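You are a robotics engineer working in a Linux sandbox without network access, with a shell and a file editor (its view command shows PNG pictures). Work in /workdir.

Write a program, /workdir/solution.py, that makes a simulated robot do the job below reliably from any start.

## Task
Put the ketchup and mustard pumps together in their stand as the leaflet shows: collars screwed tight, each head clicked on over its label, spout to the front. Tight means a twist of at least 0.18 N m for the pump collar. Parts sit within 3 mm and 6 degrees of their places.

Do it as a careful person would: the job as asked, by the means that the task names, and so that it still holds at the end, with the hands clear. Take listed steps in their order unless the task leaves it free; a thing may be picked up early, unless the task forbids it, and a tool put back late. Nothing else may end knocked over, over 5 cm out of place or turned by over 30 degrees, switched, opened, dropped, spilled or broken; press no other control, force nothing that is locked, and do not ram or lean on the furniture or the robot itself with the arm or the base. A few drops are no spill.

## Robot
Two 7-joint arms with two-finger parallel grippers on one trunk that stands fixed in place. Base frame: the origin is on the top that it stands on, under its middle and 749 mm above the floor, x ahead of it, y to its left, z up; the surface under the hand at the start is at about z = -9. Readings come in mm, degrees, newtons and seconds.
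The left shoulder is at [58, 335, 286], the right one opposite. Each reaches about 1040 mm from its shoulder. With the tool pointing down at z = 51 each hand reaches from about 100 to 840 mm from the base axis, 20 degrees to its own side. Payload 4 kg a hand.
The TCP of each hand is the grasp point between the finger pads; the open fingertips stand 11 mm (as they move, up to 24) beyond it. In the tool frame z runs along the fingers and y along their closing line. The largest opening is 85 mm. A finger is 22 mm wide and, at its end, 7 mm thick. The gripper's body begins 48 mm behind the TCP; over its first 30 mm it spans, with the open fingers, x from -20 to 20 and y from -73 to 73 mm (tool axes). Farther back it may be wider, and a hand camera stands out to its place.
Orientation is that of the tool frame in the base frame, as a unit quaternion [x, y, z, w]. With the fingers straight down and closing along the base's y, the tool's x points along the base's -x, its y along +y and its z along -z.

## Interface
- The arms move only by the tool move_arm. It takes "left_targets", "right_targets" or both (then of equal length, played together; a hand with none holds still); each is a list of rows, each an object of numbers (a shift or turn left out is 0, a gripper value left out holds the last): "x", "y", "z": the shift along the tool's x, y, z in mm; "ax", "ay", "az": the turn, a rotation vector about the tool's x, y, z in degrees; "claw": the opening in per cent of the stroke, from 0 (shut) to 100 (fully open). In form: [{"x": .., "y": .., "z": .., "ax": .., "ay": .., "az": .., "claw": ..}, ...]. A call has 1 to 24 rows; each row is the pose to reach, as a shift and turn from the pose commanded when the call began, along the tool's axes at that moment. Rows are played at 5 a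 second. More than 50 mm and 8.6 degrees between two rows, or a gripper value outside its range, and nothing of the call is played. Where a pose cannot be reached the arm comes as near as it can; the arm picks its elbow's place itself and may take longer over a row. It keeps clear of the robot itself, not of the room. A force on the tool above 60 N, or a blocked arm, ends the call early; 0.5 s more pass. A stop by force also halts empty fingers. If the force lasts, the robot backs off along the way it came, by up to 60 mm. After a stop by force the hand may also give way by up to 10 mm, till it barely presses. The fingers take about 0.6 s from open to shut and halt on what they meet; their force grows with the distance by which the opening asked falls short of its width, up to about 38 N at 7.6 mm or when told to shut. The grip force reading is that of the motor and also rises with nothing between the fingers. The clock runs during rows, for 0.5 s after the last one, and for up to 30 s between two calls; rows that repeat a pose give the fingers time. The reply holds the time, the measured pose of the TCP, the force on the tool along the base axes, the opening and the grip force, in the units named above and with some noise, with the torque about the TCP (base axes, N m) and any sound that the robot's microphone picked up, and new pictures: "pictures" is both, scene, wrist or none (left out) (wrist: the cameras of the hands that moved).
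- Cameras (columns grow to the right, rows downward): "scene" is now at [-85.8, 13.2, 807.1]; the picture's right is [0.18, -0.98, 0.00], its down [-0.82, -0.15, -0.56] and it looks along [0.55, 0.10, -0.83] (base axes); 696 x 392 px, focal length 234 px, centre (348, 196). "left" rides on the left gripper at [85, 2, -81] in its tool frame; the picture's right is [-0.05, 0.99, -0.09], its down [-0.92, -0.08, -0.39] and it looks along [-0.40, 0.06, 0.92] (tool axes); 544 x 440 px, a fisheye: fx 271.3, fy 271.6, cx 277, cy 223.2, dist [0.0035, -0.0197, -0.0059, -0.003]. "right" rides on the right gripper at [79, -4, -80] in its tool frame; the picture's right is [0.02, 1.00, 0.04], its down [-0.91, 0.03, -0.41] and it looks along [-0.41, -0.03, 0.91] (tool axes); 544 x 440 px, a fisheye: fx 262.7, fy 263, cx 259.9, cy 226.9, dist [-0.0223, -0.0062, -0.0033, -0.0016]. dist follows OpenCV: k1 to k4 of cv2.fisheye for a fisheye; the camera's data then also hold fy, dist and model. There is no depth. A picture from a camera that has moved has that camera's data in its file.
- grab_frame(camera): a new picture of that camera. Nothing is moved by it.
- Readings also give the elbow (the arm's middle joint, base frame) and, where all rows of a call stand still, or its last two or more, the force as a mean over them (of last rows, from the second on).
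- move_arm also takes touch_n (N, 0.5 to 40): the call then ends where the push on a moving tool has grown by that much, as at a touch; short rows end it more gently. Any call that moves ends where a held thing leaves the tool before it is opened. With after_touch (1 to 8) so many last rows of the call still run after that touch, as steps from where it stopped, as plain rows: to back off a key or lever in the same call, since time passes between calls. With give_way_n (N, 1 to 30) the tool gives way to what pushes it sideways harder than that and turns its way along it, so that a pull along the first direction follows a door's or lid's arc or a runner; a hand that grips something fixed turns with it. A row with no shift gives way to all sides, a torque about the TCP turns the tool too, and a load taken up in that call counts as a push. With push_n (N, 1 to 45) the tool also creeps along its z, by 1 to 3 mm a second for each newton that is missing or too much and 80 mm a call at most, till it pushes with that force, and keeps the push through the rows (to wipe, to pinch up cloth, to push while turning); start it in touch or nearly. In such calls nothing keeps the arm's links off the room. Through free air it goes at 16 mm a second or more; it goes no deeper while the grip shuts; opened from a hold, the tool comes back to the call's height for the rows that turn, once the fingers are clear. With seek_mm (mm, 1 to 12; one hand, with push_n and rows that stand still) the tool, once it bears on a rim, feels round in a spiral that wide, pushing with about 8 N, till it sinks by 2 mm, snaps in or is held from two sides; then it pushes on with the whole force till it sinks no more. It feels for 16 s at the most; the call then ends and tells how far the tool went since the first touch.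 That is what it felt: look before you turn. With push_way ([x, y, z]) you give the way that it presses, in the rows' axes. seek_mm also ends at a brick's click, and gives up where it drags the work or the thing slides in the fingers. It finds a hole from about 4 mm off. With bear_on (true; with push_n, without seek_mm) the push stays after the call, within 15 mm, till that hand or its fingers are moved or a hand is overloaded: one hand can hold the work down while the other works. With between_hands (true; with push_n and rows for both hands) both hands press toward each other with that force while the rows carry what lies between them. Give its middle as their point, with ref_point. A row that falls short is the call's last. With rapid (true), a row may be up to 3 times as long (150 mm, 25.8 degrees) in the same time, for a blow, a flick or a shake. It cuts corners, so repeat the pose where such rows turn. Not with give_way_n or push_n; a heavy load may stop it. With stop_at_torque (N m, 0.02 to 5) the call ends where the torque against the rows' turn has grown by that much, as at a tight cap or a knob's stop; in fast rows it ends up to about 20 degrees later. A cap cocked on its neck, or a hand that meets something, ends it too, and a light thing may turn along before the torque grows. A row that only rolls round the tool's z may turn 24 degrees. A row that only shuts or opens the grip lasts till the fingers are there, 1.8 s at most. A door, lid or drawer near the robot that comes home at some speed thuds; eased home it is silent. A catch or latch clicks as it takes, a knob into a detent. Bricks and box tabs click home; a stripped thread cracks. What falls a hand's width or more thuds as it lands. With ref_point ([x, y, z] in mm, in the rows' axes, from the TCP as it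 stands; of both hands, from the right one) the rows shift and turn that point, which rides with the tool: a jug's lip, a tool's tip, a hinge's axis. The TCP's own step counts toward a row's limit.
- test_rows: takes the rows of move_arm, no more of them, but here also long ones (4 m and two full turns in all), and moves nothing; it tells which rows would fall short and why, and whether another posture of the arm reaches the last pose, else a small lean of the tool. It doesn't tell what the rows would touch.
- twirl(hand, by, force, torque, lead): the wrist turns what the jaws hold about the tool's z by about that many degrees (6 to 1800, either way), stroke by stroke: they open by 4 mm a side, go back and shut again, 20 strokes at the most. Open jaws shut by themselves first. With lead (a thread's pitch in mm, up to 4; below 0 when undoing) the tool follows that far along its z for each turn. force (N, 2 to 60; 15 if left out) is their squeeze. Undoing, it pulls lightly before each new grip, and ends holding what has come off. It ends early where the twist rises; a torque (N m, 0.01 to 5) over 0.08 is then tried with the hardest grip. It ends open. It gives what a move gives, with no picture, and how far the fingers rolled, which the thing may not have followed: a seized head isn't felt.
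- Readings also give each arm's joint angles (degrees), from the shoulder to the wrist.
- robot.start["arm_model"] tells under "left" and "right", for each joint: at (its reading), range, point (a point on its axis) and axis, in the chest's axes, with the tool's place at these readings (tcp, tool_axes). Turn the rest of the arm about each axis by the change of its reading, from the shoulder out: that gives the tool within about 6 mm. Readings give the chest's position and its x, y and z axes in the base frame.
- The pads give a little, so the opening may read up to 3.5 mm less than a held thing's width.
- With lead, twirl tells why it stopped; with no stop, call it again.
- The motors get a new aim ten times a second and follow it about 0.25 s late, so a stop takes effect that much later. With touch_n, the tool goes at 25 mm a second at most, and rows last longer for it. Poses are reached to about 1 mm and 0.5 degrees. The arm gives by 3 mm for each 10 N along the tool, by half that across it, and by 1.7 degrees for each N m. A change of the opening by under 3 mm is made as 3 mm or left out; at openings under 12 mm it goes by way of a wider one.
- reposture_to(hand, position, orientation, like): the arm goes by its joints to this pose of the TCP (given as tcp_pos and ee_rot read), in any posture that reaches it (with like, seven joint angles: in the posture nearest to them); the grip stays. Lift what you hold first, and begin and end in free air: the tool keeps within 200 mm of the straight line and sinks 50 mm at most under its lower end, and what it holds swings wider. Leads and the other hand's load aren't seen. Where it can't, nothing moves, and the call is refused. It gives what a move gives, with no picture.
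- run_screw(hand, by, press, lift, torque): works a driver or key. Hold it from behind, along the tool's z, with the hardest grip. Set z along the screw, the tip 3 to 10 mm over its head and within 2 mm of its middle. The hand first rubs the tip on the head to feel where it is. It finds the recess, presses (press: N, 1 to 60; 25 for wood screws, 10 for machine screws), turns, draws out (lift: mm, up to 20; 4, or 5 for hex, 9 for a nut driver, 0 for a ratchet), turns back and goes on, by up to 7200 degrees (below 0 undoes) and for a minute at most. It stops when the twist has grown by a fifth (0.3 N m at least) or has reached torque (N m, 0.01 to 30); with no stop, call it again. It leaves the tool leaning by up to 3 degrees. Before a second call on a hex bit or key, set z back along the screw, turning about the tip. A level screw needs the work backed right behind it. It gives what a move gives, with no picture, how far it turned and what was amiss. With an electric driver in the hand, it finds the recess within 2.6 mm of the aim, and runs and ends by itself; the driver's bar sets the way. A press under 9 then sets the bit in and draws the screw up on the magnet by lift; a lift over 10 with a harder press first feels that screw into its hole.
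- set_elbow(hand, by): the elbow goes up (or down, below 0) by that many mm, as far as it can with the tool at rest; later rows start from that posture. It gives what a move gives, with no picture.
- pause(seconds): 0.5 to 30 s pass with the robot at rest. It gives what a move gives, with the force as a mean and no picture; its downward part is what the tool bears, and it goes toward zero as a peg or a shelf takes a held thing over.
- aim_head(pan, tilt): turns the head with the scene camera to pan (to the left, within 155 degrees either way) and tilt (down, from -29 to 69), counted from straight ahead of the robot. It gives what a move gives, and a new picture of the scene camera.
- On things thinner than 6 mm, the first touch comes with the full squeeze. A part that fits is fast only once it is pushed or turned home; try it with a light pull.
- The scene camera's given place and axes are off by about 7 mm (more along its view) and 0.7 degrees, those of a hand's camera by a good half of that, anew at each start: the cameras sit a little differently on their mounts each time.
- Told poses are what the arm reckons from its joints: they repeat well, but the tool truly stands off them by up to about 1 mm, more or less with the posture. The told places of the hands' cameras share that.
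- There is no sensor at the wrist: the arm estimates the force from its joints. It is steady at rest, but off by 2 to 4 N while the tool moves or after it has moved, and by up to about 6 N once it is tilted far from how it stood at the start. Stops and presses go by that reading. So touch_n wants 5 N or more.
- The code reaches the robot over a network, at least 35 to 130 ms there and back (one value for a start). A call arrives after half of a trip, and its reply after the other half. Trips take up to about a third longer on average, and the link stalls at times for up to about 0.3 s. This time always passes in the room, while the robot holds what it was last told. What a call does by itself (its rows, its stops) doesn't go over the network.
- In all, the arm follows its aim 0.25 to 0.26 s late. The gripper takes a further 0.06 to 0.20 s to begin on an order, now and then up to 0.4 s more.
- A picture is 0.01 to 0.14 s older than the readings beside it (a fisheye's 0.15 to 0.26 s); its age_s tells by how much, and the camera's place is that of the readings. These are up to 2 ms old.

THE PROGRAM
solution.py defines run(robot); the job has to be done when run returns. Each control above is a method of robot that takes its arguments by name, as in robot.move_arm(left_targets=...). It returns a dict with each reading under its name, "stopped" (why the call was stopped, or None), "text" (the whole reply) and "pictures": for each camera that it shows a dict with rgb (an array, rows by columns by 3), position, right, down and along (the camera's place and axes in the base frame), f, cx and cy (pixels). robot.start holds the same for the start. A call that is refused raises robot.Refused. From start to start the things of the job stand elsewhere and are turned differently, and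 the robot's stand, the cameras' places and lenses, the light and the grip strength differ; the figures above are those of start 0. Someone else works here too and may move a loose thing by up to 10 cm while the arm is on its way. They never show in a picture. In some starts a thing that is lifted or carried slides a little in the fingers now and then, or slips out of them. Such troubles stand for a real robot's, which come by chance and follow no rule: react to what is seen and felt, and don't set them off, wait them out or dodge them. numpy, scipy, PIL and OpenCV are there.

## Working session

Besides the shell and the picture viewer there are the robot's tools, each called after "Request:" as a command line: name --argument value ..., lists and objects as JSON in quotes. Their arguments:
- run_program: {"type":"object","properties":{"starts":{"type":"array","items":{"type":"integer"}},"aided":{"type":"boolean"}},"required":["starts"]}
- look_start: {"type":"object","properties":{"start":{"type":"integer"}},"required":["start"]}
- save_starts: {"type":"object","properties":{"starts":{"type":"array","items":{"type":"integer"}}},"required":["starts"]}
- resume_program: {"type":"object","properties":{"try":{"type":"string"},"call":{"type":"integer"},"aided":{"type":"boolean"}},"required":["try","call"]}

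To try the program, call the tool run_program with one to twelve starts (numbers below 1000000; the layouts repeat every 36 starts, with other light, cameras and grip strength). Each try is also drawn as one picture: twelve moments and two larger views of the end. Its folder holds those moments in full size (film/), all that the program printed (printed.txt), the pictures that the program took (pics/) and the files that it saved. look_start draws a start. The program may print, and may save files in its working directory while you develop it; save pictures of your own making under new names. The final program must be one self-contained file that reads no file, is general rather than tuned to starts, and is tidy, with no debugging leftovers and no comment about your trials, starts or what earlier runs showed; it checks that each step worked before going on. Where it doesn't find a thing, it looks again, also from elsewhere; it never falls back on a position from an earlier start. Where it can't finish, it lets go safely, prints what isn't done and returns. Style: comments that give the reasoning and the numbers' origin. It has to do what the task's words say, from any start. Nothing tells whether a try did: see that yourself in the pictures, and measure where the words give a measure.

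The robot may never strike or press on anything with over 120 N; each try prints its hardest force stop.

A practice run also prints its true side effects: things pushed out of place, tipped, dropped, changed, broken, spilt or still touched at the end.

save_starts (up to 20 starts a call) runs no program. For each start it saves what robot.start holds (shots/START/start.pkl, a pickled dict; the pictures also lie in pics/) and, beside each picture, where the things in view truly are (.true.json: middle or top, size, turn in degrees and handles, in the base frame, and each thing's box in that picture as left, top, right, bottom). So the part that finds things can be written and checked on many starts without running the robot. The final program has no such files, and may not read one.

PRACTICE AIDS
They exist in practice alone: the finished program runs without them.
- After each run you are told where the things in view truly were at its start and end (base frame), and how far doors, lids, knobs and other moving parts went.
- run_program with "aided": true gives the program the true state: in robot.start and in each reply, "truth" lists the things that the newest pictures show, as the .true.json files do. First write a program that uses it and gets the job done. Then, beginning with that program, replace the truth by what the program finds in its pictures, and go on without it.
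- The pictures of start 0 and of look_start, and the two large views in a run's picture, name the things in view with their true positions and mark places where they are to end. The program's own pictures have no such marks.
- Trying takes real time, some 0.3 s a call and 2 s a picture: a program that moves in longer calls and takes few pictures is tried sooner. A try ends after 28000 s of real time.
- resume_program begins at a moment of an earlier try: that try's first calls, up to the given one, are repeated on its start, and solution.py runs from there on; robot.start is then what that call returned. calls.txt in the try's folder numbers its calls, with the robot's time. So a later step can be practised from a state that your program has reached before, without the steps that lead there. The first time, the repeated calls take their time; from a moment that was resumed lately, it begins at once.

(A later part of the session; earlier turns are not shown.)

```bash
cd /workdir && cat src/70_job.py
```

```text
# ---------------------------------------------------------------- the job

# Where each hand looks from: azimuth (outward) and distance of the wrist from the shoulder, roll, lean. Every
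# spot in reach is in several views, and the mixed rolls and leans lay open how the camera sits on the hand.
SURVEY = [(28, 470, 70, 8), (38, 540, 15, 0), (20, 600, 0, -5), (-2, 610, -10, -15), (-20, 610, 25, -12),
          (-38, 610, 0, -10), (-42, 470, -70, 8), (-52, 340, -90, 0), (-42, 290, -15, 0), (-12, 300, 0, 0),
          (5, 440, -85, 0), (-12, 560, 0, 15), (-18, 420, 85, 0)]

# Where to try next, along and across the hand, when a part meets a rim. The camera judges "along" less well.
PROBES = [(0, 0), (0, 0), (-1.6, 0), (1.6, 0), (0, 1.6), (0, -1.6), (-3.2, 0), (3.2, 0), (-4.8, 0), (4.8, 0)]

TWIST = 0.3             # N m; 0.18 is asked for, and the arm only estimates its torque
THREAD_PITCH = 2        # mm
THREAD_LENGTH = 6       # mm; a collar is tight after about three turns
SETBACKS_IN_A_ROW = 10  # then the step is given up


class Job:
    def __init__(self, robot):
        self.scene = Scene()
        self.troubles = Trouble, robot.Refused, ValueError  # the last is numpy's, on pictures with nothing to go by
        left, right = self.arms = Arm(robot, "left"), Arm(robot, "right")
        self.planners = {left: Planner(self.scene, left, right), right: Planner(self.scene, right, left)}
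        self.arm = left         # the arm at work; the other one rests
        self.plan = None        # what it is about
        self.held = None        # the part in its hand as last measured, in the tool's frame
        self.settled = None     # its pose there when it was gripped, or after its last slide
        self.failed = []        # grips that went wrong, as (arm, tool pose)
        self.screwed = collections.Counter()    # how far each collar has been turned
        self.clicked = {}       # whether each head has been heard to snap on
        self.fast = []          # collars that are tight and heads that are pressed home

    @property
    def planner(self):
        return self.planners[self.arm]

    @property
    def in_hand(self):
        return [self.held.at(self.arm.tool @ self.held.pose)] if self.held else []

    # Getting about

    def work_with(self, arm):
        if arm is not self.arm:
            self.arm.rest()
            self.arm = arm
        elif arm.twisted:
            arm.rise()

    def travel(self, goals, opening=None, margins=MARGINS):
        """Takes the hand to the first of some poses to which there is a way, and tells which that was.

        An empty hand gets its opening on the way.
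        """
        for margin, goal in itertools.product(margins, goals):
            if legs := self.planner.way(self.arm.tool, goal, opening or self.arm.opening, self.held, margin):
                break
        else:
            raise Trouble(f"there is no clear way for the {self.arm.side} arm")
        for number, leg in enumerate(legs):
            if number == 1 or norm(leg[-1].pos - leg[0].pos) > 3:
                self.arm.follow(leg, 32 if self.held else 42, opening if number == 1 else None)
        return goal

    # Looking

    def survey(self, shift):
        views = []
        for arm in self.arms:
            self.work_with(arm)
            arm.rise()
            for azimuth, radius, roll, lean in SURVEY:
                wrist = arm.polar(arm.sign * (azimuth + shift), radius, 0, hand_down(arm.sign * roll, lean))
                arm.follow(arm.arc(arm.tool, (wrist @ Pose(arm.hand * UP)).at_height(SAFE_HEIGHT)), opening=STROKE)
                views.append(arm.look())
        return views

    def get_to_know_the_table(self):
        """Finds out how the cameras sit and where all things are. What one survey misses, more are made for."""
        scene, views = self.scene, []
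        for arm in self.arms:
            arm.rest()
        for shift in (0, 8, -4):
            views += self.survey(shift)
            matches = matched_rays(views)
            errors = calibrate(views, *matches)
            for arm in self.arms:
                own = [view for view in views if view.side == arm.side]
                arm.camera_error, arm.white = errors[arm.side], white_of(own)
                for view in own:
                    arm.corrected(view)
            if scene.stand or scene.find_stand(views):
                scene.find_leaflet(crossings(views, *matches))
                scene.find_parts(views)
                if not any(map(scene.missing, PARTS)):
                    break
        if not scene.stand:
            raise Trouble("the stand with its labels is nowhere to be seen")
        scene.find_trays(views)

    def look_round(self, spot):
        """Four views round a spot, to find out where the things near it are now."""
        arm = min(self.arms, key=lambda arm: norm((spot - arm.shoulder)[:2]) - 150 * (arm is self.arm))
        self.work_with(arm)
        arm.rise()
        out, views = (spot - arm.shoulder)[:2], []
        radius, azimuth = np.clip(norm(out), 400, 620), arm.sign * np.clip(arm.sign * heading(out), -42, 35)
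        for farther, aside in ((-100, -90), (-100, 90), (50, 110), (50, -110)):
            pose = arm.polar(azimuth + np.degrees(aside / radius), radius + farther, SAFE_HEIGHT, hand_down(0))
            arm.follow(arm.arc(arm.tool, pose), opening=STROKE)
            views.append(arm.look())
        self.scene.take_stock(views)

    def measure(self, things, views, shift, angle):
        if not self.scene.track(things, views, shift, angle, self.in_hand):
            raise Trouble(f"the {things[0].kind.name} is not where it should be")

    def check_neighbours(self, part, views):
        """Someone may have moved what stood round the part, maybe into the hand's way."""
        for other in self.scene.loose:
            if other is not part and norm(other.middle - part.middle) < 190:
                note("neighbour", other.kind.name, round(s, 2)) if (s := self.scene.support(other, views)) < .6 else None  # DEBUG
                if self.scene.support(other, views) < GONE:
                    raise Trouble(f"a {other.kind.name} beside the {part.kind.name} has moved")

    def check_hold(self, view):
        """Sees how the part lies in the fingers. It may have slid down, or even swung between the pads;
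        each is believed only if it fits clearly better than the simpler account."""
        part = self.held.at(view.tool @ self.settled)
        if abs(self.arm.opening - self.plan.grip.width) > 4.5:
            raise Trouble(f"the {part.kind.name} has slipped")
        pads, turns = Pose(view.tool.outer(15 * UP), about_z(heading(view.tool.rot[:, 1]) - 90)), part.kind.symmetry > 0
        fits = [fit(part, [view], [], (along, 1, down), (0.3, swing, spin * turns), frame=pads)
                for along, down, swing, spin in ((0.6, 0.6, 0.6, 0.7), (0.6, 5, 0.6, 0.7), (3, 5, 6, 3))]
        account = np.argmax([support - doubt * CLEARLY_BETTER for (_, support), doubt in zip(fits, (0, 1, 2.5))])
        compare(f"held {account} {np.array([f[1] for f in fits]).round(2).tolist()} foot moved {view.tool.inner(fits[account][0].pose.pos) - self.settled.pos}", fits[account][0])  # DEBUG
        self.held = part.at(view.tool.inverse() @ fits[account][0].pose)
        if account:
            self.settled = self.held.pose

    def measure_seat(self, kind, bay, views):
        """Where a part belongs, going by what it sits on. Measured with the camera that also measures the
        part, so that the errors of that camera and its arm drop out."""
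        scene, pump = self.scene, self.scene.pumps[bay]
        self.measure([scene.stand, *scene.built], views, (1.2, 1.2, 0), 0.7)
        seat = scene.seat(kind, bay)
        if kind is JAR:
            return seat
        # A pump has a millimetre or two of play in its bay, and each of its parts a little more.
        base = next(part for part in pump if part.kind is STEP_OF[kind].base)
        scene.track(pump, views, (0.6, 0.6, 0), 0.8, self.in_hand, free=False)
        scene.track([base], views, (0.5, 0.5, 0), 0, self.in_hand, free=False)
        rot = about_z(wrap(base.pose.yaw - seat.yaw, 180) * (kind is LID)) @ seat.rot
        return Pose(base.outer(base.kind.height * UP), rot).at_height(seat.pos[2])

    # Handling one part

    def take(self, part, grip):
        """Comes down on a part, measuring it twice on the way, grips it and lifts it a little."""
        arm, views = self.arm, []

        def over(rise):
            return (part.pose @ grip.tool).shifted(rise * UP)

        self.failed.append((arm, over(0)))
        depth = part.skin[:, 2].max() - over(0).outer(hand_cloud(round(grip.width)))[:, 2].min()
        self.travel([over(max(depth + 100, self.scene.floor + 175 - over(0).pos[2]))], grip.opening)
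        for rise in (depth + 16, depth + 6):
            views.append(arm.look())
            self.measure([part], views[-1:], (2, 2, 0), 2)
            self.measure([part], views, (1, 1, 0.5), 1.2)
            self.check_neighbours(part, views[-1:])
            arm.plumb(over(rise))
        # A thin thing that lies flat needs the fingertips closer to the table than the camera can judge.
        thin = part.fallen and depth > np.ptp(part.skin[:, 2]) - 4
        if arm.is_held_up(over(-3 * thin), 1.5 if thin else 4):
            if arm.tool.pos[2] > over(2.5 + 2 * thin).pos[2]:
                raise Trouble(f"the fingers met something on their way to the {part.kind.name}")
            arm.plumb(arm.tool.shifted(UP))
        if thin:
            part.pose = part.pose.shifted((arm.tool.pos - over(0).pos) * UP)
        # The fingers centre the part between them; along and across the pads it stays where it stood.
        stray = arm.tool.inner(over(0).pos) * (1, 0, 1)
        arm.set_opening(0)
        if not max(grip.width - 4.5, 0.5) < arm.opening < grip.width + 4.5:
            arm.set_opening(grip.opening)
            raise Trouble(f"the fingers missed the {part.kind.name}")
        if self.plan.bay:   # a part that is only shifted may have to be put back, and then needs another grip
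            self.failed.pop()
        self.scene.loose.remove(part)
        self.settled = grip.tool.inverse().shifted(stray)
        self.held = part.at(self.settled)
        arm.plumb(arm.tool.shifted(FIRST_LIFT * UP), 12)    # gently out of a socket or off a peg

    def set_in(self, part, bay):
        """Lowers the held part into its seat, and tries beside it if it meets a rim. Gives the seat."""
        arm, kind, step = self.arm, part.kind, STEP_OF[part.kind]
        yaws = {over: yaw for _, yaw, over in self.planner.settings(part, self.plan.grip, bay)}
        turned = Pose(rot=about_z(yaws[self.travel(yaws)]))

        def aim(probe):
            view = arm.look()
            self.check_hold(view)
            return (self.measure_seat(kind, bay, [view]) @ turned).shifted(about_z(arm.tool.yaw) @ (*probe, 0))

        def over(rise):
            return seat.shifted(rise * UP) @ self.held.pose.inverse()

        seat, entry = aim((0, 0)), part.scale * (step.entry - step.home)
        arm.plumb(over(entry + 12))
        for probe in PROBES:
            seat = aim(probe)
            let_go = self.planner.let_go_height(part, self.held.pose.inverse(), self.plan.grip)
            arm.plumb(over(entry + 5))
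            # Short rows where it may meet something: a stop comes a good row late, at 3 N for each mm.
            for rise, row in ((entry - 5, 1.5), (step.slack + 3, 5), (-5, 1.5)):
                rise = max(rise, let_go) if let_go else rise
                bears = over(rise + 1).pos[2] < arm.tool.pos[2] and arm.is_held_up(over(rise), row)
                if bears:
                    break
            # A head is a tight fit and may stick early; lifted then, it would take the whole pump along.
            short = (arm.press([16]) if kind in HEADS else arm.tool.pos[2]) - over(let_go).pos[2]
            note("set in", kind.name, probe, "short %.1f let_go %.1f" % (short, let_go), bears)  # DEBUG
            if kind is PLUNGER and not bears and not arm.feel(over(-15), 1.5):
                self.scene.pumps[bay].pop()
                raise Trouble("the plunger finds no spring in the barrel")
            if short < step.slack:
                return seat
            arm.plumb(arm.tool.at_height(over(entry + 12).pos[2]))
            # What stood on a rim when it was gripped wedges the pads apart: by 1.2 mm at some 3 degrees.
            if probe != PROBES[0] and arm.opening > self.plan.grip.width + 1.2:
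                raise Trouble(f"the {kind.name} sits askew in the fingers")
        raise Trouble(f"the {kind.name} stops {short:.0f} mm over its seat")

    def handiest(self, options):
        """Of some ways to put a part down, those from which it can be built in, or else best be turned further."""
        def effort(option):
            return option[0].pose.tilt / 5 + min((plan.cost for plan in self.shifts(option[:1])), default=np.inf)

        ready = itertools.islice((option for option in options if self.plans(option[:1])), 3)
        return list(ready) or sorted(options[:20], key=effort)

    def put_aside(self):
        """Puts the held part down, if need be where it was taken from. Tells where."""
        _, _, as_taken, grip, _ = self.plan
        options = [*self.planner.put_downs(self.held, grip), (as_taken, as_taken.pose @ grip.tool)]
        overs = {tool.shifted(130 * UP): (part, tool) for part, tool in self.handiest(options) + options}
        for _ in range(3):
            part, tool = overs[self.travel(overs, margins=(*MARGINS, 0))]   # it may have stood that close to something
            note("PUT ASIDE", part.kind.name, part.middle, "tilt", round(part.pose.tilt), "lean", round(180 - tool.tilt))  # DEBUG
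            if not self.arm.is_held_up(tool.shifted(12 * UP), 5):
                self.arm.feel(tool.shifted(-8 * UP), 1.5)
                break
            overs = {over: option for over, option in overs.items() if norm(option[1].pos - tool.pos) > 80}
        self.arm.set_opening(grip.opening)
        return part.middle

    def let_go(self, grip):
        """Opens the hand and lifts it off. Gives two views of what it held."""
        arm, views = self.arm, []
        arm.set_opening(grip.opening)
        self.held, start = None, arm.tool
        for rise in (50, 110):
            arm.plumb(start.shifted(rise * UP))
            views.append(arm.look())
        return views

    def build_in(self, plan):
        _, arm, part, grip, bay = self.plan = plan
        note("PLAN", part.kind.name, arm.side, bay and bay.name, "cost %.1f lean %.0f/%.0f width %.0f open %.0f" % (plan.cost, 180 - (part.pose @ grip.tool).tilt, 180 - grip.tool.tilt, grip.width, grip.opening))  # DEBUG
        self.work_with(arm)
        self.take(part, grip)
        if not bay:
            raise Trouble(f"the {part.kind.name} lay so that it has to be put down and gripped anew")
        arm.heard = ""
        part.pose = seat = self.set_in(part, bay)
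        if part.kind in HEADS and "snap" not in arm.heard:
            arm.press([22, 27, 32, 37, 42])     # as hard as the pads hold: short of its catch, the spout may tip it off
        views = self.let_go(grip)
        if part.kind is not SPRING:     # which drops out of sight; the plunger will feel it
            self.measure([part], views, (1.2, 1.2, 2), 2)
            note("SEATED", part.kind.name, part.pose.pos - seat.pos, "angle %.1f" % part.pose.angle_to(seat))  # DEBUG
        if part.kind in HEADS:
            self.clicked[part.kind] = "snap" in arm.heard
        elif part.pose.pos[2] < seat.pos[2] + SEATED:
            part.pose = part.pose.at_height(seat.pos[2])
        else:
            self.scene.loose.append(part)
            raise Trouble(f"the {part.kind.name} hangs over its seat")
        self.scene.pumps[bay].append(part)

    # Making fast

    def come_over(self, part, grip, yaws):
        """Brings the hand that reaches it best over a part in the stand. Gives the pose for the grip.

        yaws: how the grip may be turned round the part.
        """
        def cost(choice):
            arm, tool = choice
            room = self.planners[arm].room(tool.shifted(7 * UP), grip.opening, but=[part])
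            return self.planners[arm].strain(tool) + squeeze_cost(room) - (arm is self.arm)

        tools = [Pose(part.pose.pos, about_z(part.pose.yaw + yaw)) @ grip.tool for yaw in yaws]
        arm, tool = min(itertools.product(self.arms, tools), key=cost)
        self.work_with(arm)
        self.travel([tool.shifted(70 * UP)], grip.opening)
        before = part.pose
        self.measure([part], [arm.look()], (1, 1, 0), 1)
        return Pose(tool.pos + part.pose.pos - before.pos, about_z(part.pose.yaw - before.yaw) @ tool.rot)

    def screw_tight(self, collar):
        grip = grip_at_top(collar, (0, 0), collar.scale * STEP_OF[COLLAR].width, 0, 0, 5)
        tool = self.come_over(collar, grip, range(0, 360, 15))
        self.arm.plumb(tool.shifted(22 * UP))
        self.arm.feel(tool, 4)
        stopped, full_turns = None, 360 * THREAD_LENGTH / THREAD_PITCH
        for _ in range(3):
            if not stopped:
                reply = self.arm.twirl(by=720, force=20, torque=TWIST, lead=THREAD_PITCH)
                self.screwed[collar] += reply.get("fingers rolled", 0)
                stopped = reply["stopped"]
        note("rolled", self.screwed[collar], stopped)  # DEBUG
        tight = "torque asked" in (stopped or "")
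        if tight and self.screwed[collar] < full_turns / 2:     # cocked on the thread: back off, to begin anew
            self.arm.twirl(by=-max(self.screwed.pop(collar), 90), force=40, lead=-THREAD_PITCH)
            tight, stopped = False, "it binds too early"
        views = self.let_go(grip)
        if not tight:
            raise Trouble(f"the collar isn't tight: {stopped or 'it keeps turning'}")
        collar.pose = collar.pose.shifted(-THREAD_LENGTH * collar.scale * UP)
        self.fast.append(collar)
        # The last chance to see the plunger's tip well: a held head will hide it.
        pump = next(pump for pump in self.scene.pumps.values() if collar in pump)
        self.measure(pump, views, (1, 1, 0), 1)
        for part in pump[-2:]:
            self.scene.track([part], views, (0.7, 0.7, 0), 0, [], free=False)

    def press_home(self, head):
        """Presses on a head's top with the flat fingertips. That levels it, and unlike the pads they can't slide."""
        grip = Grip(head, Pose(head.scale * head.kind.height * UP, hand_down(0)), 12, 0)
        tool = self.come_over(head, grip, (0, 30, -30, 180, 150, -150))
        arm, home = self.arm, self.scene.seat(head.kind, head.kind).pos[2]
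        arm.heard = ""
        arm.plumb(tool.shifted(15 * UP))
        arm.feel(tool.shifted(-10 * UP), 1.5)
        short = arm.press([20, 28] if self.clicked.get(head.kind) else [20, 28, 36, 45, 45]) - grip.tool.pos[2] - home
        self.clicked[head.kind] = self.clicked.get(head.kind) or "snap" in arm.heard
        note("press_home", "%.1f" % short, self.clicked[head.kind], arm.heard)  # DEBUG
        views = self.let_go(grip)
        # The catch takes with a jump of 5 mm, so a head that is low enough is on even if it went unheard.
        if short > (SEATED if self.clicked[head.kind] else 2):
            raise Trouble(f"the {head.kind.name} stays {short:.0f} mm short of clicking on")
        head.pose = Pose(head.pose.pos, about_z(head.pose.yaw)).at_height(home)
        self.fast.append(head)
        self.measure([head], views, (1.2, 1.2, 0.5), 1.5)

    def turn_to_front(self, head):
        """A head turns freely with its plunger."""
        grip = grip_at_top(head, (0, 0), head.scale * STEP_OF[head.kind].width, 0, 0, 7)
        tool = self.come_over(head, grip, (0, 180))
        self.arm.plumb(tool.shifted(25 * UP))
        self.arm.feel(tool, 4)
        self.arm.set_opening(0)
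        self.arm.follow([Pose(tool.pos, about_z(self.scene.stand.pose.yaw - head.pose.yaw) @ tool.rot)])
        head.pose = Pose(head.pose.pos, self.scene.stand.pose.rot)
        self.measure([head], self.let_go(grip), (1, 1, 0), 2)

    # The whole

    def plans(self, parts):
        """The best plan for each of some parts and each bay that needs it next."""
        plans = []
        for part, (bay, kind) in itertools.product(parts, self.scene.next_kinds().items()):
            best = None
            for arm in sorted(self.arms, key=lambda arm: norm(arm.shoulder - part.middle)) if part.kind is kind else []:
                best = self.planners[arm].best_plan(part, bay, self.failed, best.cost - 0.3 if best else 40) or best
            plans += [best] if best else []
        return plans

    def shifts(self, parts):
        """For parts that can't be built in as they lie: each arm's best plan to pick them up."""
        return [plan for part in parts for planner in self.planners.values()
                if (plan := planner.best_shift(part, self.failed, 60))]

    def choose(self):
        """The next move. With two bays open, the parts are shared out so that both moves are easy."""
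        scene, kinds = self.scene, self.scene.next_kinds().values()
        on_stand = [part for part in scene.loose if scene.stand.is_under(part.middle)]    # in the way, so first
        parts = on_stand or [part for part in scene.loose if part.kind in kinds]
        plans = self.plans(parts) or self.shifts(parts)

        def cost_in_all(plan):
            rest = [other.cost for other in plans if other.part is not plan.part and other.bay is not plan.bay]
            return 1.1 * plan.cost + min(rest, default=50) + 0.4 * (plan.arm is not self.arm)

        if not plans:
            raise Trouble(f"no {' or '.join({kind.name for kind in kinds})} is in sight and in reach")
        return min(plans, key=cost_in_all)

    def to_do(self):
        """What is left, in the leaflet's order: for each thing its wording and how it is done."""
        scene = self.scene
        if not scene.stand:
            return [("finding the stand, and all after it", self.get_to_know_the_table)]
        left = []
        for number, step in enumerate(STEPS):
            for bay, pump in sorted(scene.pumps.items(), key=lambda item: -len(item[1])):
                name = f"{bay.name.split()[0]} pump's {step.kinds[0].name.split()[-1]}"
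                part = pump[number] if number < len(pump) else None
                if not part:
                    left.append((f"building in the {name}", lambda: self.build_in(self.choose())))
                elif part.kind is COLLAR and part not in self.fast:
                    left.append((f"screwing down the {name}", functools.partial(self.screw_tight, part)))
                elif part.kind in HEADS and part not in self.fast:
                    left.append((f"clicking on the {name}", functools.partial(self.press_home, part)))
                elif part.kind in HEADS and abs(wrap(part.pose.yaw - scene.stand.pose.yaw)) > 3.5:   # of the 6 allowed
                    left.append((f"turning the {name} to the front", functools.partial(self.turn_to_front, part)))
        return left

    def free_the_hand(self):
        """Gives the places where the part that was held may be now."""
        spots = [part.middle for part in self.in_hand]
        if self.held:
            self.arm.set_opening(0)
            if self.arm.opening > 0.5:
                spots.append(self.put_aside())
            elif self.held.kind is SPRING:  # lost right over a barrel, it is in there, or the plunger will tell
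                for bay in self.scene.next_kinds():
                    if norm((spots[0] - (seat := self.scene.seat(SPRING, bay)).pos)[:2]) < 6:
                        self.scene.pumps[bay].append(self.held.at(seat))
            self.held = None
        return spots

    def recover(self, setbacks):
        """After a setback: finds out where things are now, near the hand at first, then all over the table."""
        for spot in self.free_the_hand()[::-1] or [self.arm.tool.pos]:
            self.look_round(spot)
        if any(map(self.scene.missing, PARTS)) or setbacks % 3 == 0:
            self.scene.take_stock(self.survey(3 * (setbacks % 4)))

    def leave_off(self):
        """Ends with empty hands at rest. A part that can't be put aside is lowered till it stands on something."""
        try:
            self.free_the_hand()
        except self.troubles:
            if self.arm.opening > 0.5:
                self.arm.is_held_up(self.arm.tool.at_height(self.scene.floor), 2)
                self.arm.set_opening(self.plan.grip.opening)
        self.arm.rest()

    def do(self):
        setbacks = 0
        while self.to_do() and setbacks < SETBACKS_IN_A_ROW:
            try:
                if setbacks and self.scene.stand:
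                    self.recover(setbacks)
                self.to_do()[0][1]()
                setbacks = 0
            except self.troubles as trouble:
                print(f"Setback: {trouble}.")
                note("SETBACK", trouble)  # DEBUG
                setbacks += 1
        try:
            self.leave_off()
        except self.troubles as trouble:
            print(f"The {self.arm.side} hand can't be put to rest: {trouble}.")
        left = [wording for wording, _ in self.to_do()]
        print(f"Not done: {'; '.join(left)}." if left else "Both pumps are put together.")


def run(robot):
    Job(robot).do()
```

```bash
cd /workdir && cat dev/centre.py; cat tools/build.sh; cat dev/log.py; cat tools/final_off.py
```

```text
def note(*a): pass
compare=note
np.set_printoptions(suppress=True,precision=1)
def run(robot):
    arm=Arm(robot,'right'); arm.camera_error=Pose([3.2143864066323236, -3.257288980896221, 1.1023997409800013],np.array([[0.9999851751210723, 0.004159710492833997, -0.0035137368561391396], [-0.004162748662812685, 0.9999909678238807, -0.0008577844884064422], [0.0035101369843120126, 0.000872398575254589, 0.9999934589081457]])); arm.white=np.array([198.5, 212.62155151367188, 177.92149353027344],np.float32)
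    F=Pose([398.3,-86.6,-7],about_z(34.2)); sc=.984; bay=F.outer([0,-49.2*sc,0]); top=arm.tool
    T={k:Thing(k,Pose(bay+z*sc*UP,F.rot),sc) for k,z in((JAR,6),(LID,98),(COLLAR,113),(KETCHUP_HEAD,165))}; T[STAND]=Thing(STAND,F,sc)
    def show(tag):
        arm.follow([top]); r=arm.play([arm.tool],pictures='wrist'); v=arm.corrected(View('right',r['pictures']['right'],arm.tool,arm.opening)); o=[]
        for k in r['truth']:
            if 'centre' in k and norm((np.array(k['centre'])-bay)[:2])<42 and k['name'].split()[-1] in('jar','lid','head'): o.append('%s %s t%d'%(k['name'].split()[-1],(F.inner(k['centre'])-F.inner(bay)-[37.5*sc*('head' in k['name']),0,0])[:2],k['tilt']))
        for k in (STAND,LID,KETCHUP_HEAD):
            t,s=fit(T[k],[v],[x for x in T.values() if x is not T[k]],(1.5,1.5,0),(0,0,1)); o.append('seen %s %s'%(k.name[:3],T[k].pose.inner(t.pose.pos)[:2]))
        print(tag,' '.join(o))
    show('before')
    for d in ((-2,0),(-2,0),(-2,0),(2,0),(2,0),(-2,1.5),(0,-1.5),(-1,0)):
        arm.set_opening(48.5); v=arm.look(); h=fit(T[KETCHUP_HEAD],[v],[],(1.5,1.5,0),(0,0,1))[0]; g=Pose(h.pose.pos,top.rot)
        arm.plumb(g.at_height(212)); arm.feel(g.at_height(188),4); arm.set_opening(0); p0=arm.tool.pos
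        arm.follow([arm.tool.shifted(F.rot@[*d,0])]); p1=arm.tool.pos; arm.set_opening(48.5); arm.plumb(arm.tool.shifted(40*UP)); show('%s went %s'%(d,((p1-p0)@F.rot)[:2]))
#!/bin/bash
# build.sh [dev file ...]   (no args or 'final': final build without DEBUG lines)
cd /workdir; python3 - "$@" <<'P'
import glob,sys
t='\n\n'.join(open(f).read().strip('\n')+'\n' for f in sorted(glob.glob('src/*.py')))
open('sol.py','w').write(t+'\ndef note(*a): pass\ndef compare(*a): pass\n')
if sys.argv[1:]==['final']: open('solution.py','w').write(''.join(l for l in t.splitlines(True) if not l.rstrip().endswith('# DEBUG')))
elif sys.argv[1:]: open('solution.py','w').write(t+''.join('\n\n'+open(f).read() for f in sys.argv[1:]))
P
python3 -c "import sol,solution"
import pickle,time,traceback
np.set_printoptions(suppress=True,precision=1,linewidth=250)
_F=None; _S=dict(truth=[],n=0,calls=[],job=None,pic=0)
def note(*a):
    if _F: print('   ',' '.join(' '.join(map(str,a)).replace('array','').replace('np.float64','').split()),file=_F,flush=True)
def compare(label,th):
    c=th.outer([37.5*(th.kind in HEADS),0,th.kind.height/2]); key=th.kind.name.split()
    T=[t for t in _S['truth'] or [] if t['name'].endswith(key[-1]) and key[0] in t['name'] and 'centre' in t]; s=''
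    if T:
        t=min(T,key=lambda t:norm(c-t['centre'])); s='err %s yaw %.1f tilt %.1f/%s'%(c-t['centre'],wrap(th.pose.yaw-t['yaw']+90,180)*(th.kind.symmetry>0),th.pose.tilt,t['tilt'])
    note(th.kind.name,label,s); _S.setdefault('fits',[]).append((_S['pic'],th.kind.name,label,th.pose.pos,th.pose.rot,th.scale))
class _Spy:
    def __init__(s,r): s._r=r; s.start=r.start; s.Refused=r.Refused
    def __getattr__(s,name):
        def f(**k):
            r=getattr(s._r,name)(**k); _S['n']+=1
            if name=='test_rows':
                if 'short' in r['text']: note(r['text'])
                return r
            side=k.get('hand') or ('left' if 'left_targets' in k else 'right')
            if r.get('pictures'): _S['truth']=r.get('truth'); _S['pic']=_S['n']
            _S['calls'].append((_S['n'],name,k,{a:({c:{x:y for x,y in p.items() if x!='rgb'} for c,p in b.items()} if a=='pictures' else b) for a,b in r.items()}))
            ex={a:b for a,b in r.items() if b is not None and "joints allow" not in a and not a.startswith(('left_','right_','chest','head pan','text','truth','pictures')) and a!='t'}
            print(_S['n'],r['t'],side[0],name[:4],len(k.get(side+'_targets',[])),{a:b for a,b in k.items() if 'targets' not in a and a not in('hand','position','like','orientation','push_way')} or '',r[side+'_tcp_pos'],'w',r[side+'_width'],'F',r[side+'_ft_force'],str({a:str(b).replace("stopped in ","").replace("the force on the tool","F")[:70] for a,b in ex.items()}) if ex else '',file=_F,flush=True)
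            return r
        return f
_run=run; _init=Job.__init__
def _keep(self,robot): _init(self,robot); _S['job']=self
Job.__init__=_keep
def run(robot):
    global _F
    _F=open('log.txt','w')
    try: _run(_Spy(robot))
    except Exception as e: traceback.print_exc(file=_F); print('EXC',repr(e)[:200])
    finally:
        j=_S.pop('job'); _S['arms']={a.side:(a.camera_error.pos,a.camera_error.rot,a.white) for a in j.arms}; _F.flush()
        pickle.dump(_S,open('log.pkl','wb'))
# final_off.py RUNNO.. : last true place of each part in the stand's frame (forward, lateral, z/scale, tilt)
import sys,glob,pickle,numpy as np,collections
np.set_printoptions(precision=1,suppress=True,linewidth=200)
A=collections.defaultdict(list); V='-v' in sys.argv
for no in [a for a in sys.argv[1:] if a!='-v']:
  for d in sorted(glob.glob(f'/workdir/runs/{no}_*')):
    if 'put together' not in open(d+'/printed.txt').read(): continue
    L=pickle.load(open(d+'/log.pkl','rb')); T=[(n,k) for n,_,_,r in L['calls'] if r.get('pictures') for k in r.get('truth') or [] if 'centre' in k]
    st=[k for n,k in T if 'stand' in k['name']]; s0,s=st[0],st[-1]
    sc=np.mean([max(k['size'])/196 for k in st[:1]]+[next(k['size'][2]/120 for n,k in T if 'barrel' in k['name'])])
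    u=np.array([np.cos(np.radians(s['yaw'])),np.sin(np.radians(s['yaw']))]); f=np.array([u[1],-u[0]]); last={}
    for n,k in T:
        p=np.array(k['centre'],float)-s['centre']; nm=k['name'].split()[-1]
        if abs(p[:2]@f)<60 and 30<abs(p[:2]@u)<70:
            sg=np.sign(p[:2]@u); last[nm,sg]=[p[:2]@f-37.5*sc*(nm=='head'),p[:2]@u-sg*49.2*sc,(p[:2]@u)*sg-49.2*sc,p[2]/sc+29.5,k['tilt'],(k['yaw']-s['yaw']+90)%180-90]
    for (nm,sg),v in last.items(): A[nm].append(v)
    if V: print(d[-12:],'sc %.3f'%sc,'stand moved',np.subtract(s['centre'],s0['centre'])[:2],s['yaw']-s0['yaw'],'heads',[np.array(last['head',g])[[0,1,4,5]] for g in(-1,1)],next(k['size'] for n,k in T if 'head' in k['name']))
print('        forward lateral outward z tilt yaw')
for nm,v in A.items():
    v=np.array(v); r=np.hypot(v[:,0],v[:,1]); print('%-8s'%nm,len(v),'mean',v.mean(0),'sd',v.std(0),'r max %.1f, >3: %d'%(r.max(),(r>3).sum()))
```

```bash
cd /workdir && cat src/40_scene.py src/30_fit.py
```

```text
# ---------------------------------------------------------------- what is known about the table

# Grades of support. A real thing has 0.7 to 1.2, a look-alike under 0.55, an empty place about 0.15.
CLEARLY_THERE, CREDIBLE, STILL_THERE, GONE = 0.85, 0.62, 0.5, 0.3
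CLEARLY_BETTER = 0.12
SEATED = 4.5    # mm; the cameras judge heights to 2, and a part that hangs on a rim stands 6 too high or more

MAST = Thing(Kind("mast", [tube(124, -20, 900)]), Pose(), 1)    # of the robot's head, with some room round it


class Scene:
    """The stand, the loose parts, the parts that are built in, and what else is in the way."""

    def __init__(self):
        self.stand = None
        self.pumps = {}     # for each kind of head: the parts built in over its label so far
        self.bays = {}      # for each kind of head: its bay's outline in the stand
        self.loose, self.trays, self.sockets, self.leaflet = [], [], [], []

    @property
    def floor(self):
        return self.stand.pose.pos[2]

    @property
    def built(self):
        return [part for parts in self.pumps.values() for part in parts]

    def things(self, *but):
        everything = [self.stand, *self.built, *self.loose, *self.trays, *self.sockets, *self.leaflet]
        return [thing for thing in everything if thing and thing not in but]

    def solid_things(self, *but):
        """The things in which no other part can stand."""
        return self.things(*self.trays, *self.sockets, *but)

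    def missing(self, kind):
        return PARTS[kind] - sum(thing.kind is kind for thing in self.things())

    def seat(self, kind, bay):
        """Where a part belongs, if all were true to the drawing."""
        return Pose(self.stand.outer(lifted(self.bays[bay].at, STEP_OF[kind].home)), self.stand.pose.rot)

    def next_kinds(self):
        """For the bays that the leaflet's present step isn't done for: the kind of part that they need."""
        done = min(map(len, self.pumps.values()))
        return {bay: bay if step.kinds is HEADS else step.kinds[0]
                for bay, pump in self.pumps.items() if len(pump) == done for step in STEPS[done:done + 1]}

    def views_of(self, thing, views):
        """The six nearest views that show most of the thing, hidden by nothing but what it sits in."""
        others = [other for other in self.things(thing) if other.distance(thing.skin).min() > 3]

        def is_clear(view):
            shown = view.shows(view.pixels(thing.edges(view.camera.pos, others)[0]))
            return shown.sum() > 0.6 * len(thing.edges(view.camera.pos, [])[0])

        near = [view for view in views if norm(view.camera.pos - thing.middle) < 600]   # beyond, a pixel is over 2 mm
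        near.sort(key=lambda view: norm(view.camera.pos - thing.middle))
        return list(itertools.islice(filter(is_clear, near), 6))

    def credible(self, guesses, views, rivals, rise=2.0, size=0, askew=0):
        """Those guesses that hold up in two views or more and stand in no rival, fitted, the best first."""
        known, fits, found = self.things(), [], []
        for guess in guesses:
            showing = self.views_of(guess, views)
            if len(showing) >= 2:
                level = fit(guess, showing, known, (2, 2, rise), 3 * guess.turning, size)
                fits.append(level)
                if askew and level[1] < CLEARLY_THERE:  # it may rest on a rim or another part
                    tilted = fit(guess.at(guess.pose.shifted(4 * UP)), showing, known, (3, 3, 4), (askew, askew, 4))[0]
                    tilted, support = fit(tilted, showing, known, (1, 1, 2), (askew / 2, askew / 2, 1))
                    fits.append((tilted, support - CLEARLY_BETTER))
        note("credible", guesses and guesses[0].kind.name, [(t.middle.round(), round(t.pose.tilt), round(s, 2)) for t, s in fits if s > .5])  # DEBUG
        for thing, support in sorted(fits, key=lambda pair: pair[0].fallen * CLEARLY_BETTER / 2 - pair[1]):
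            apart = (other.distance(thing.skin).min() > -2 and norm(other.middle - thing.middle) > 15
                     for other in rivals + found)
            if support > CREDIBLE and all(apart):
                found.append(thing)
        return found

    def search(self, sample, views, count, but=()):
        eyes = np.array([view.camera.pos[:2] for view in views])
        sample = sample.at(sample.pose.shifted(sample.middle * (-1, -1, 0)))
        return likely_places(sample, views, self.solid_things(*but), eyes.min(0) - 250, eyes.max(0) + 250, count)

    def find_stand(self, views):
        """The stand gives the table's height (to begin with, that of the robot's own foot) and the things' size."""
        for stand in self.credible(self.search(Thing(STAND, Pose(-5 * UP), 1), views, 4), views, [], rise=4, size=3):
            stand = fit(stand, self.views_of(stand, views), [], (1, 1, 2), (0, 0, 1), 1)[0]
            if self.read_labels(stand, views):
                return True
        return False

    def read_labels(self, stand, views):
        """Takes the stand over, with x to its front, if one long face clearly has a yellow and a red label."""
        label = np.stack(np.meshgrid(71, np.linspace(-36, 36, 13), np.linspace(16, 44, 6)), -1)[:, 0]
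        readings = []
        for half_turn, bays in itertools.product((0, 180), (BAYS, BAYS[::-1])):
            turned = stand.at(stand.pose @ Pose(rot=about_z(half_turn)))
            facing = [view for view in views if turned.inner(view.camera.pos)[0] > 130]
            matches = []
            for head, bay in zip(HEADS, bays):
                pixels = [view.pixels(turned.outer(label + lifted(bay.at, 0))) for view in facing]
                matches.append(max([0] + [(head.tone(view.colours(spots)) * view.shows(spots)).mean()
                                          for view, spots in zip(facing, pixels)]))
            readings.append((np.prod(matches), turned, dict(zip(HEADS, bays))))
        second, best = sorted(readings, key=lambda reading: reading[0])[-2:]
        note("labels", [round(r[0], 3) for r in readings], stand.scale)  # DEBUG
        if best[0] > 2 * second[0] + 0.03:
            _, self.stand, self.bays = best
            self.pumps = {head: [] for head in HEADS}
        return self.stand is not None

    def find_leaflet(self, points):
        """The leaflet is the one large sloping face with print on it. It is kept as a flight of steps that holds it."""
        points = points[(points[:, 2] > self.floor + 25) & (points[:, 2] < self.floor + 280)]
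        dice, face = np.random.default_rng(0), points[:0]
        for a, b, c in points[dice.integers(len(points), size=(300, 3))] if len(points) else []:
            normal = unit(np.cross(b - a, c - a))
            on_it = points[(abs((points - a) @ normal) < 3) & (norm(points - (a + b + c) / 3) < 260)]
            if 0.25 < abs(normal[2]) < 0.7 and len(on_it) > len(face):
                face = on_it
        if len(face) < 30:
            return
        normal = np.linalg.svd(face - face.mean(0), full_matrices=False)[2][2]
        normal *= np.sign(normal[2])
        slope = norm(normal[:2]) / normal[2]
        frame = Pose(face.mean(0), about_z(heading(normal))).at_height(self.floor)
        left, right = np.percentile(frame.inner(face)[:, 1], [99, 1])
        foot = frame @ Pose([(face[:, 2].mean() - self.floor) / slope, (left + right) / 2, 0])
        # It is up to 420 wide, 195 deep and 270 tall, with 25 blank at each side.
        # What wasn't seen of it may lie at either end.
        width = 420 + max(370 - (left - right), 0)
        steps = [Prism(Outline(200 - z / slope, width, at=(-95 - z / slope / 2, 0)), z, z + 30)
                 for z in range(0, 270, 30)]
        self.leaflet = [Thing(Kind("leaflet", steps), foot, 1)]

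    def resting(self, kind, rest, place):
        """A part that rests in one of its ways at a place, which is a level pose."""
        return Thing(kind, place @ Pose(self.stand.scale * rest.pos, rest.rot), self.stand.scale)

    def find_parts(self, views):
        """Looks for every part that isn't accounted for: first for all that stand level, then for any others."""
        place = Pose((self.floor + TRAY_FLOOR / 2) * UP)
        for askew, kind in itertools.product((0, 10), PARTS):
            if self.missing(kind):
                # A head looks much the same whichever way it lies, so all its ways are tried at once.
                rests = RESTS[kind] if askew or kind in HEADS else RESTS[kind][:1]
                count = 10 if kind.radius < 15 else 5   # thin things have more look-alikes
                guesses = [guess for rest in rests
                           for guess in self.search(self.resting(kind, rest, place), views, count)]
                found = self.credible(guesses, views, self.solid_things(), 2 if len(rests) == 1 else 4, askew=askew)
                self.loose += found[:self.missing(kind)]

    def find_trays(self, views):
        """Rims and sockets are in the fingers' way. A filled socket is hard to spot, so each part's foot is tried."""
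        tray = self.resting(TRAY, Pose(), Pose(self.floor * UP))
        self.trays += self.credible(self.search(tray, views, 3), views, self.trays, rise=1)
        for guest, kind in SOCKETS.items():
            sample = self.resting(kind, Pose(TRAY_FLOOR * UP), tray.pose)
            filled = [sample.at(sample.pose.shifted(part.pose.pos * (1, 1, 0)))
                      for part in self.loose if part.kind is guest]
            self.sockets += self.credible(self.search(sample, views, 8) + filled, views, self.sockets, rise=1)

    def free_places(self):
        """Up to eight level places with much room round them.

        Between the things and the robot's mast there is surely table, but its edge may be right behind them.
        So that counts as 55 mm nearer, which is half the longest part.
        """
        things = [MAST, *self.things()]
        corners = np.vstack([thing.pose.pos if thing in self.leaflet else thing.skin for thing in things])[:, :2]
        hull = cv2.convexHull(corners.astype(np.float32))
        spots = list(itertools.product(*map(np.arange, corners.min(0), corners.max(0), (15, 15))))
        grid = np.array([(*xy, self.floor) for xy in spots])
        inside = [cv2.pointPolygonTest(hull, xy, True) - 55 for xy in spots]
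        room = np.min([inside] + [thing.distance(grid + 8 * UP) for thing in things], 0)
        places = []
        while len(places) < 8 and room.max() > 25:
            spot = grid[room.argmax()]
            on_tray = any(tray.is_under(spot) for tray in self.trays)
            places.append(spot + TRAY_FLOOR * on_tray * UP)
            room[norm(grid - spot) < 90] = 0
        return places

    def track(self, things, views, shift, angle, in_hand, free=True):
        """Moves things, as one body, to where the views show them. Tells whether they are still near where they were.

        Things that aren't free, but held in place by others, are moved only on the strength of a clear view.
        """
        first, *riders = things
        others, angle = self.things(*things) + in_hand, angle * first.turning
        fitted, support = fit(first, views, others, shift, angle, riders=riders)
        if free and support < CLEARLY_THERE:    # a long thing that was moved lengthwise still fits in part
            farther = fit(first, views, others, np.multiply(shift, (4, 4, 1)), angle * (1, 1, 3), riders=riders)
            if farther[1] > max(support + CLEARLY_BETTER, CREDIBLE):
                fitted, support = farther
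        compare(f"x{len(things)} {support:.2f} moved {fitted.middle - first.middle}", fitted)  # DEBUG
        if support < (STILL_THERE if free else CLEARLY_THERE):
            return False
        move_together(things, fitted.pose)
        return True

    def support(self, thing, views):
        """How well a thing still shows where it was; 1 if the views can't tell."""
        clear = self.views_of(thing, views)
        if len(clear) < min(len(views), 2):
            return 1
        return fit(thing, clear, self.things(thing), (1, 1, 0.5), (0, 0, 0.5))[1]

    def find_stand_again(self, views):
        """For a stand that was pushed aside with all in it; that won't have turned its front to the back."""
        load, fits = [self.stand, *self.built], []
        for guess in self.search(self.stand.at(Pose(self.floor * UP)), views, 5, but=load):
            yaw = self.stand.pose.yaw + wrap(guess.pose.yaw - self.stand.pose.yaw, 180)
            stand, *riders = copies = [thing.at(thing.pose) for thing in load]
            move_together(copies, Pose(guess.pose.pos, about_z(yaw)))
            near = sorted(views, key=lambda view: norm(view.camera.pos - stand.middle))[:4]
            fits.append(fit(stand, near, self.things(*load), (3, 3, 0), (0, 0, 3), riders=riders))
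        stand, support = max(fits, key=lambda pair: pair[1], default=(None, 0))
        if support > CREDIBLE:
            move_together(load, stand.pose)

    def take_stock(self, views):
        """Forgets what these views no longer show in its place, and looks for all that is missing."""
        for bay, pump in self.pumps.items():    # measuring begins anew from the drawing, lest errors add up
            for part in pump:
                part.pose = Pose(self.seat(part.kind, bay).pos, part.pose.rot).at_height(part.pose.pos[2])
        clear = self.views_of(self.stand, views)
        if clear and not self.track([self.stand, *self.built], clear, (3, 3, 0), 2, []):
            self.find_stand_again(views)
        for things, least in ((self.loose, CREDIBLE), (self.trays, STILL_THERE), (self.sockets, GONE)):
            # A table's edge can pass for a fallen part, so a doubtful one has to win the search again.
            things[:] = [thing for thing in things
                         if self.support(thing, views) > (CLEARLY_THERE if thing.fallen else least)]
        for bay, kind in self.next_kinds().items():     # what left the hand over its seat may well be in it
            if self.missing(kind) and kind is not SPRING:
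                seated = Thing(kind, self.seat(kind, bay), self.stand.scale)
                self.pumps[bay] += [part for part in self.credible([seated], views, [])
                                    if norm(part.pose.pos - seated.pose.pos) < SEATED + 5 * (kind in HEADS)]
        self.find_parts(views)
        self.find_trays(views)
# ---------------------------------------------------------------- laying a shape onto pictures

class EdgeSearch:
    """What the pictures show across a thing's edges.

    For each edge point: peaks says how much like an edge of this thing the picture is at each of
    the steps (pixels outward), and slopes by how many pixels the point moves outward when the
    thing shifts (3), turns (3) and grows (1, per cent) in the given frame.
    """

    def __init__(self, things, views, others, frame, reach):
        self.steps = np.arange(-reach, reach + 0.1, 0.5)
        found = [self._search(thing, view, [other for other in (*things, *others) if other is not thing], frame)
                 for thing in things for view in views]
        self.slopes, self.weights, self.usual, self.peaks, self.places = map(np.concatenate, zip(*found))

    def _search(self, thing, view, others, frame):
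        points, tangents, inward = thing.edges(view.camera.pos, others)
        shown = view.shows(view.pixels(points), 2)
        points, tangents, inward = points[shown], tangents[shown], inward[shown]
        self.group = np.r_[getattr(self, "group", []), thing.group[shown]]  # DEBUG
        if not len(points):
            return np.zeros((0, 7)), *np.zeros((2, 0)), *np.zeros((2, 0, len(self.steps)))
        pixels = view.pixels(points)
        lens = (view.pixels(points[:, None] + 0.1 * np.eye(3)) - pixels[:, None]) / 0.1
        along = np.einsum("ni,nij->nj", tangents, lens)
        across = unit(along)[:, ::-1] * [1, -1]
        across *= np.where(np.einsum("ni,nij,nj->n", inward, lens, across) > 0, -1, 1)[:, None]
        pull, lever = np.einsum("nij,nj->ni", lens, across) @ frame.rot, frame.inner(points)
        growth = (pull * (lever - frame.inner(thing.pose.pos))).sum(1) / 100
        slopes = np.c_[pull, np.radians(np.cross(lever, pull)), growth]
        # An edge seen end on, or from far, gives fewer independent pixels than it has points.
        weights = np.minimum(norm(along) * EDGE_STEP / 3, 1.5)

        line = pixels[:, None] + self.steps[:, None] * across[:, None]
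        before, middle, after = (view.colours(line + side * unit(along)[:, None]) for side in (-1, 0, 1))
        if thing.ribbed:
            before = middle = after = view.ribs(line, thing.pose.rot[:, 2] @ lens[:, None] * COIL_PITCH)
        colours = ndimage.gaussian_filter1d((before + middle + after) / 3, 1.0, axis=1)
        rise = norm(np.gradient(colours, 0.5, axis=1))
        lengthwise = ndimage.gaussian_filter1d(norm(after - before) / 2, 1.0, axis=1)
        # Contrast counts against the brightness there, so that black on dark teal has its say.
        contrast = np.maximum(rise - lengthwise, 0) / (colours.max(-1) + 0.3)
        inside = 0.4 + 0.6 * np.roll(thing.kind.tone(colours), 3, axis=1)
        if thing.ribbed:    # stripes within, and none without
            within, without = (np.roll(colours.max(-1), steps, axis=1) for steps in (3, -4))
            inside = ramp(within / (without + 0.03), 1, 2.5)
        lower, upper = np.roll(rise, 1, axis=1), np.roll(rise, -1, axis=1)
        is_peak = (rise > lower) & (rise >= upper) & view.shows(line, 2) & (abs(self.steps) < self.steps[-1] - 1)
        peaks = is_peak * contrast / (contrast + 0.04) * inside
        places = self.steps + 0.25 * is_peak * (upper - lower) / np.maximum(2 * rise - lower - upper, 1e-9)
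        return slopes, weights, np.full(len(points), thing.kind.distinct), peaks, places

    def likeness(self, play):
        """peaks, each widened by play pixels."""
        offsets = np.arange(-int(2 * play), int(2 * play) + 1) / 2
        return ndimage.grey_dilation(self.peaks, structure=-(offsets[None] / play) ** 2, mode="constant")

    def best_change(self, spread):
        """The change that most edges speak for: random tries within the spread, drawn ever closer round the best."""
        dice = np.random.default_rng(0)
        tries = dice.normal(size=(1200, 7)) * np.linspace(0, 1.6, 1200)[:, None] ** 0.5
        for play, scatter in ((4, 0.3), (3, 0.15), (2, 0.07), (1.5, 0)):
            columns = np.clip(np.rint(2 * (self.slopes @ (tries * spread).T - self.steps[0])), 0, len(self.steps) - 1)
            votes = self.weights @ np.take_along_axis(self.likeness(play), columns.astype(int), 1)
            best = tries[np.argsort((tries[:, spread > 0] ** 2).sum(1) / 2 - votes)[:20]]
            tries = np.repeat(best, 20, 0) + scatter * dice.normal(size=(400, 7))
        return best[0] * spread

    def nearest_peaks(self, change):
        misses = self.places - (self.slopes @ change)[:, None]
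        worth = self.peaks * np.exp(-(misses / 1.3) ** 2)
        chosen = np.arange(len(worth)), worth.argmax(1)
        return misses[chosen], worth[chosen]

    def refine(self, change, spread, so_far):
        """Least squares on the nearest peaks. A point counts as good to a pixel only, as neighbours err alike."""
        slopes, held = self.slopes * spread, np.where(spread > 0, spread, 1)
        for _ in range(4):
            misses, worth = self.nearest_peaks(change)
            weighted = slopes.T * self.weights * worth
            change = change + spread * np.linalg.solve(weighted @ slopes + np.eye(7),
                                                       weighted @ misses - (so_far + change) / held)
        return change

    def support(self, change):
        """The share of the expected edges that the pictures show, against the usual share."""
        return self.weights @ (self.nearest_peaks(change)[1] / self.usual) / (self.weights.sum() + 5)


def fit(thing, views, others, shift, angle=(0, 0, 0), size=0, frame=None, riders=()):
    """The thing moved to where its edges lie best on the pictures, and its support there (about 1 if it is real).

    shift, angle and size (per cent) say how far it may be off, as one standard deviation, in the
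    given frame or else about its own middle. Riders move with the thing, and their edges count too.
    """
    frame = frame or Pose(thing.middle, about_z(heading(thing.pose.rot[:, 1]) - 90))
    spread, so_far = np.array([*shift, *angle, size], float), np.zeros(7)
    for reach in (24, 5, 5):
        search = EdgeSearch([thing, *riders], views, others, frame, reach)
        change = search.refine(search.best_change(spread) if reach > 5 else np.zeros(7), spread, so_far)
        move = frame @ Pose(change[:3], turn(change[3:6])) @ frame.inverse()
        thing = Thing(thing.kind, move @ thing.pose, thing.scale * (1 + change[6] / 100))
        riders = [rider.at(move @ rider.pose) for rider in riders]
        frame, so_far = frame.shifted(frame.rot @ change[:3]), so_far + change
    return thing, search.support(change)
```

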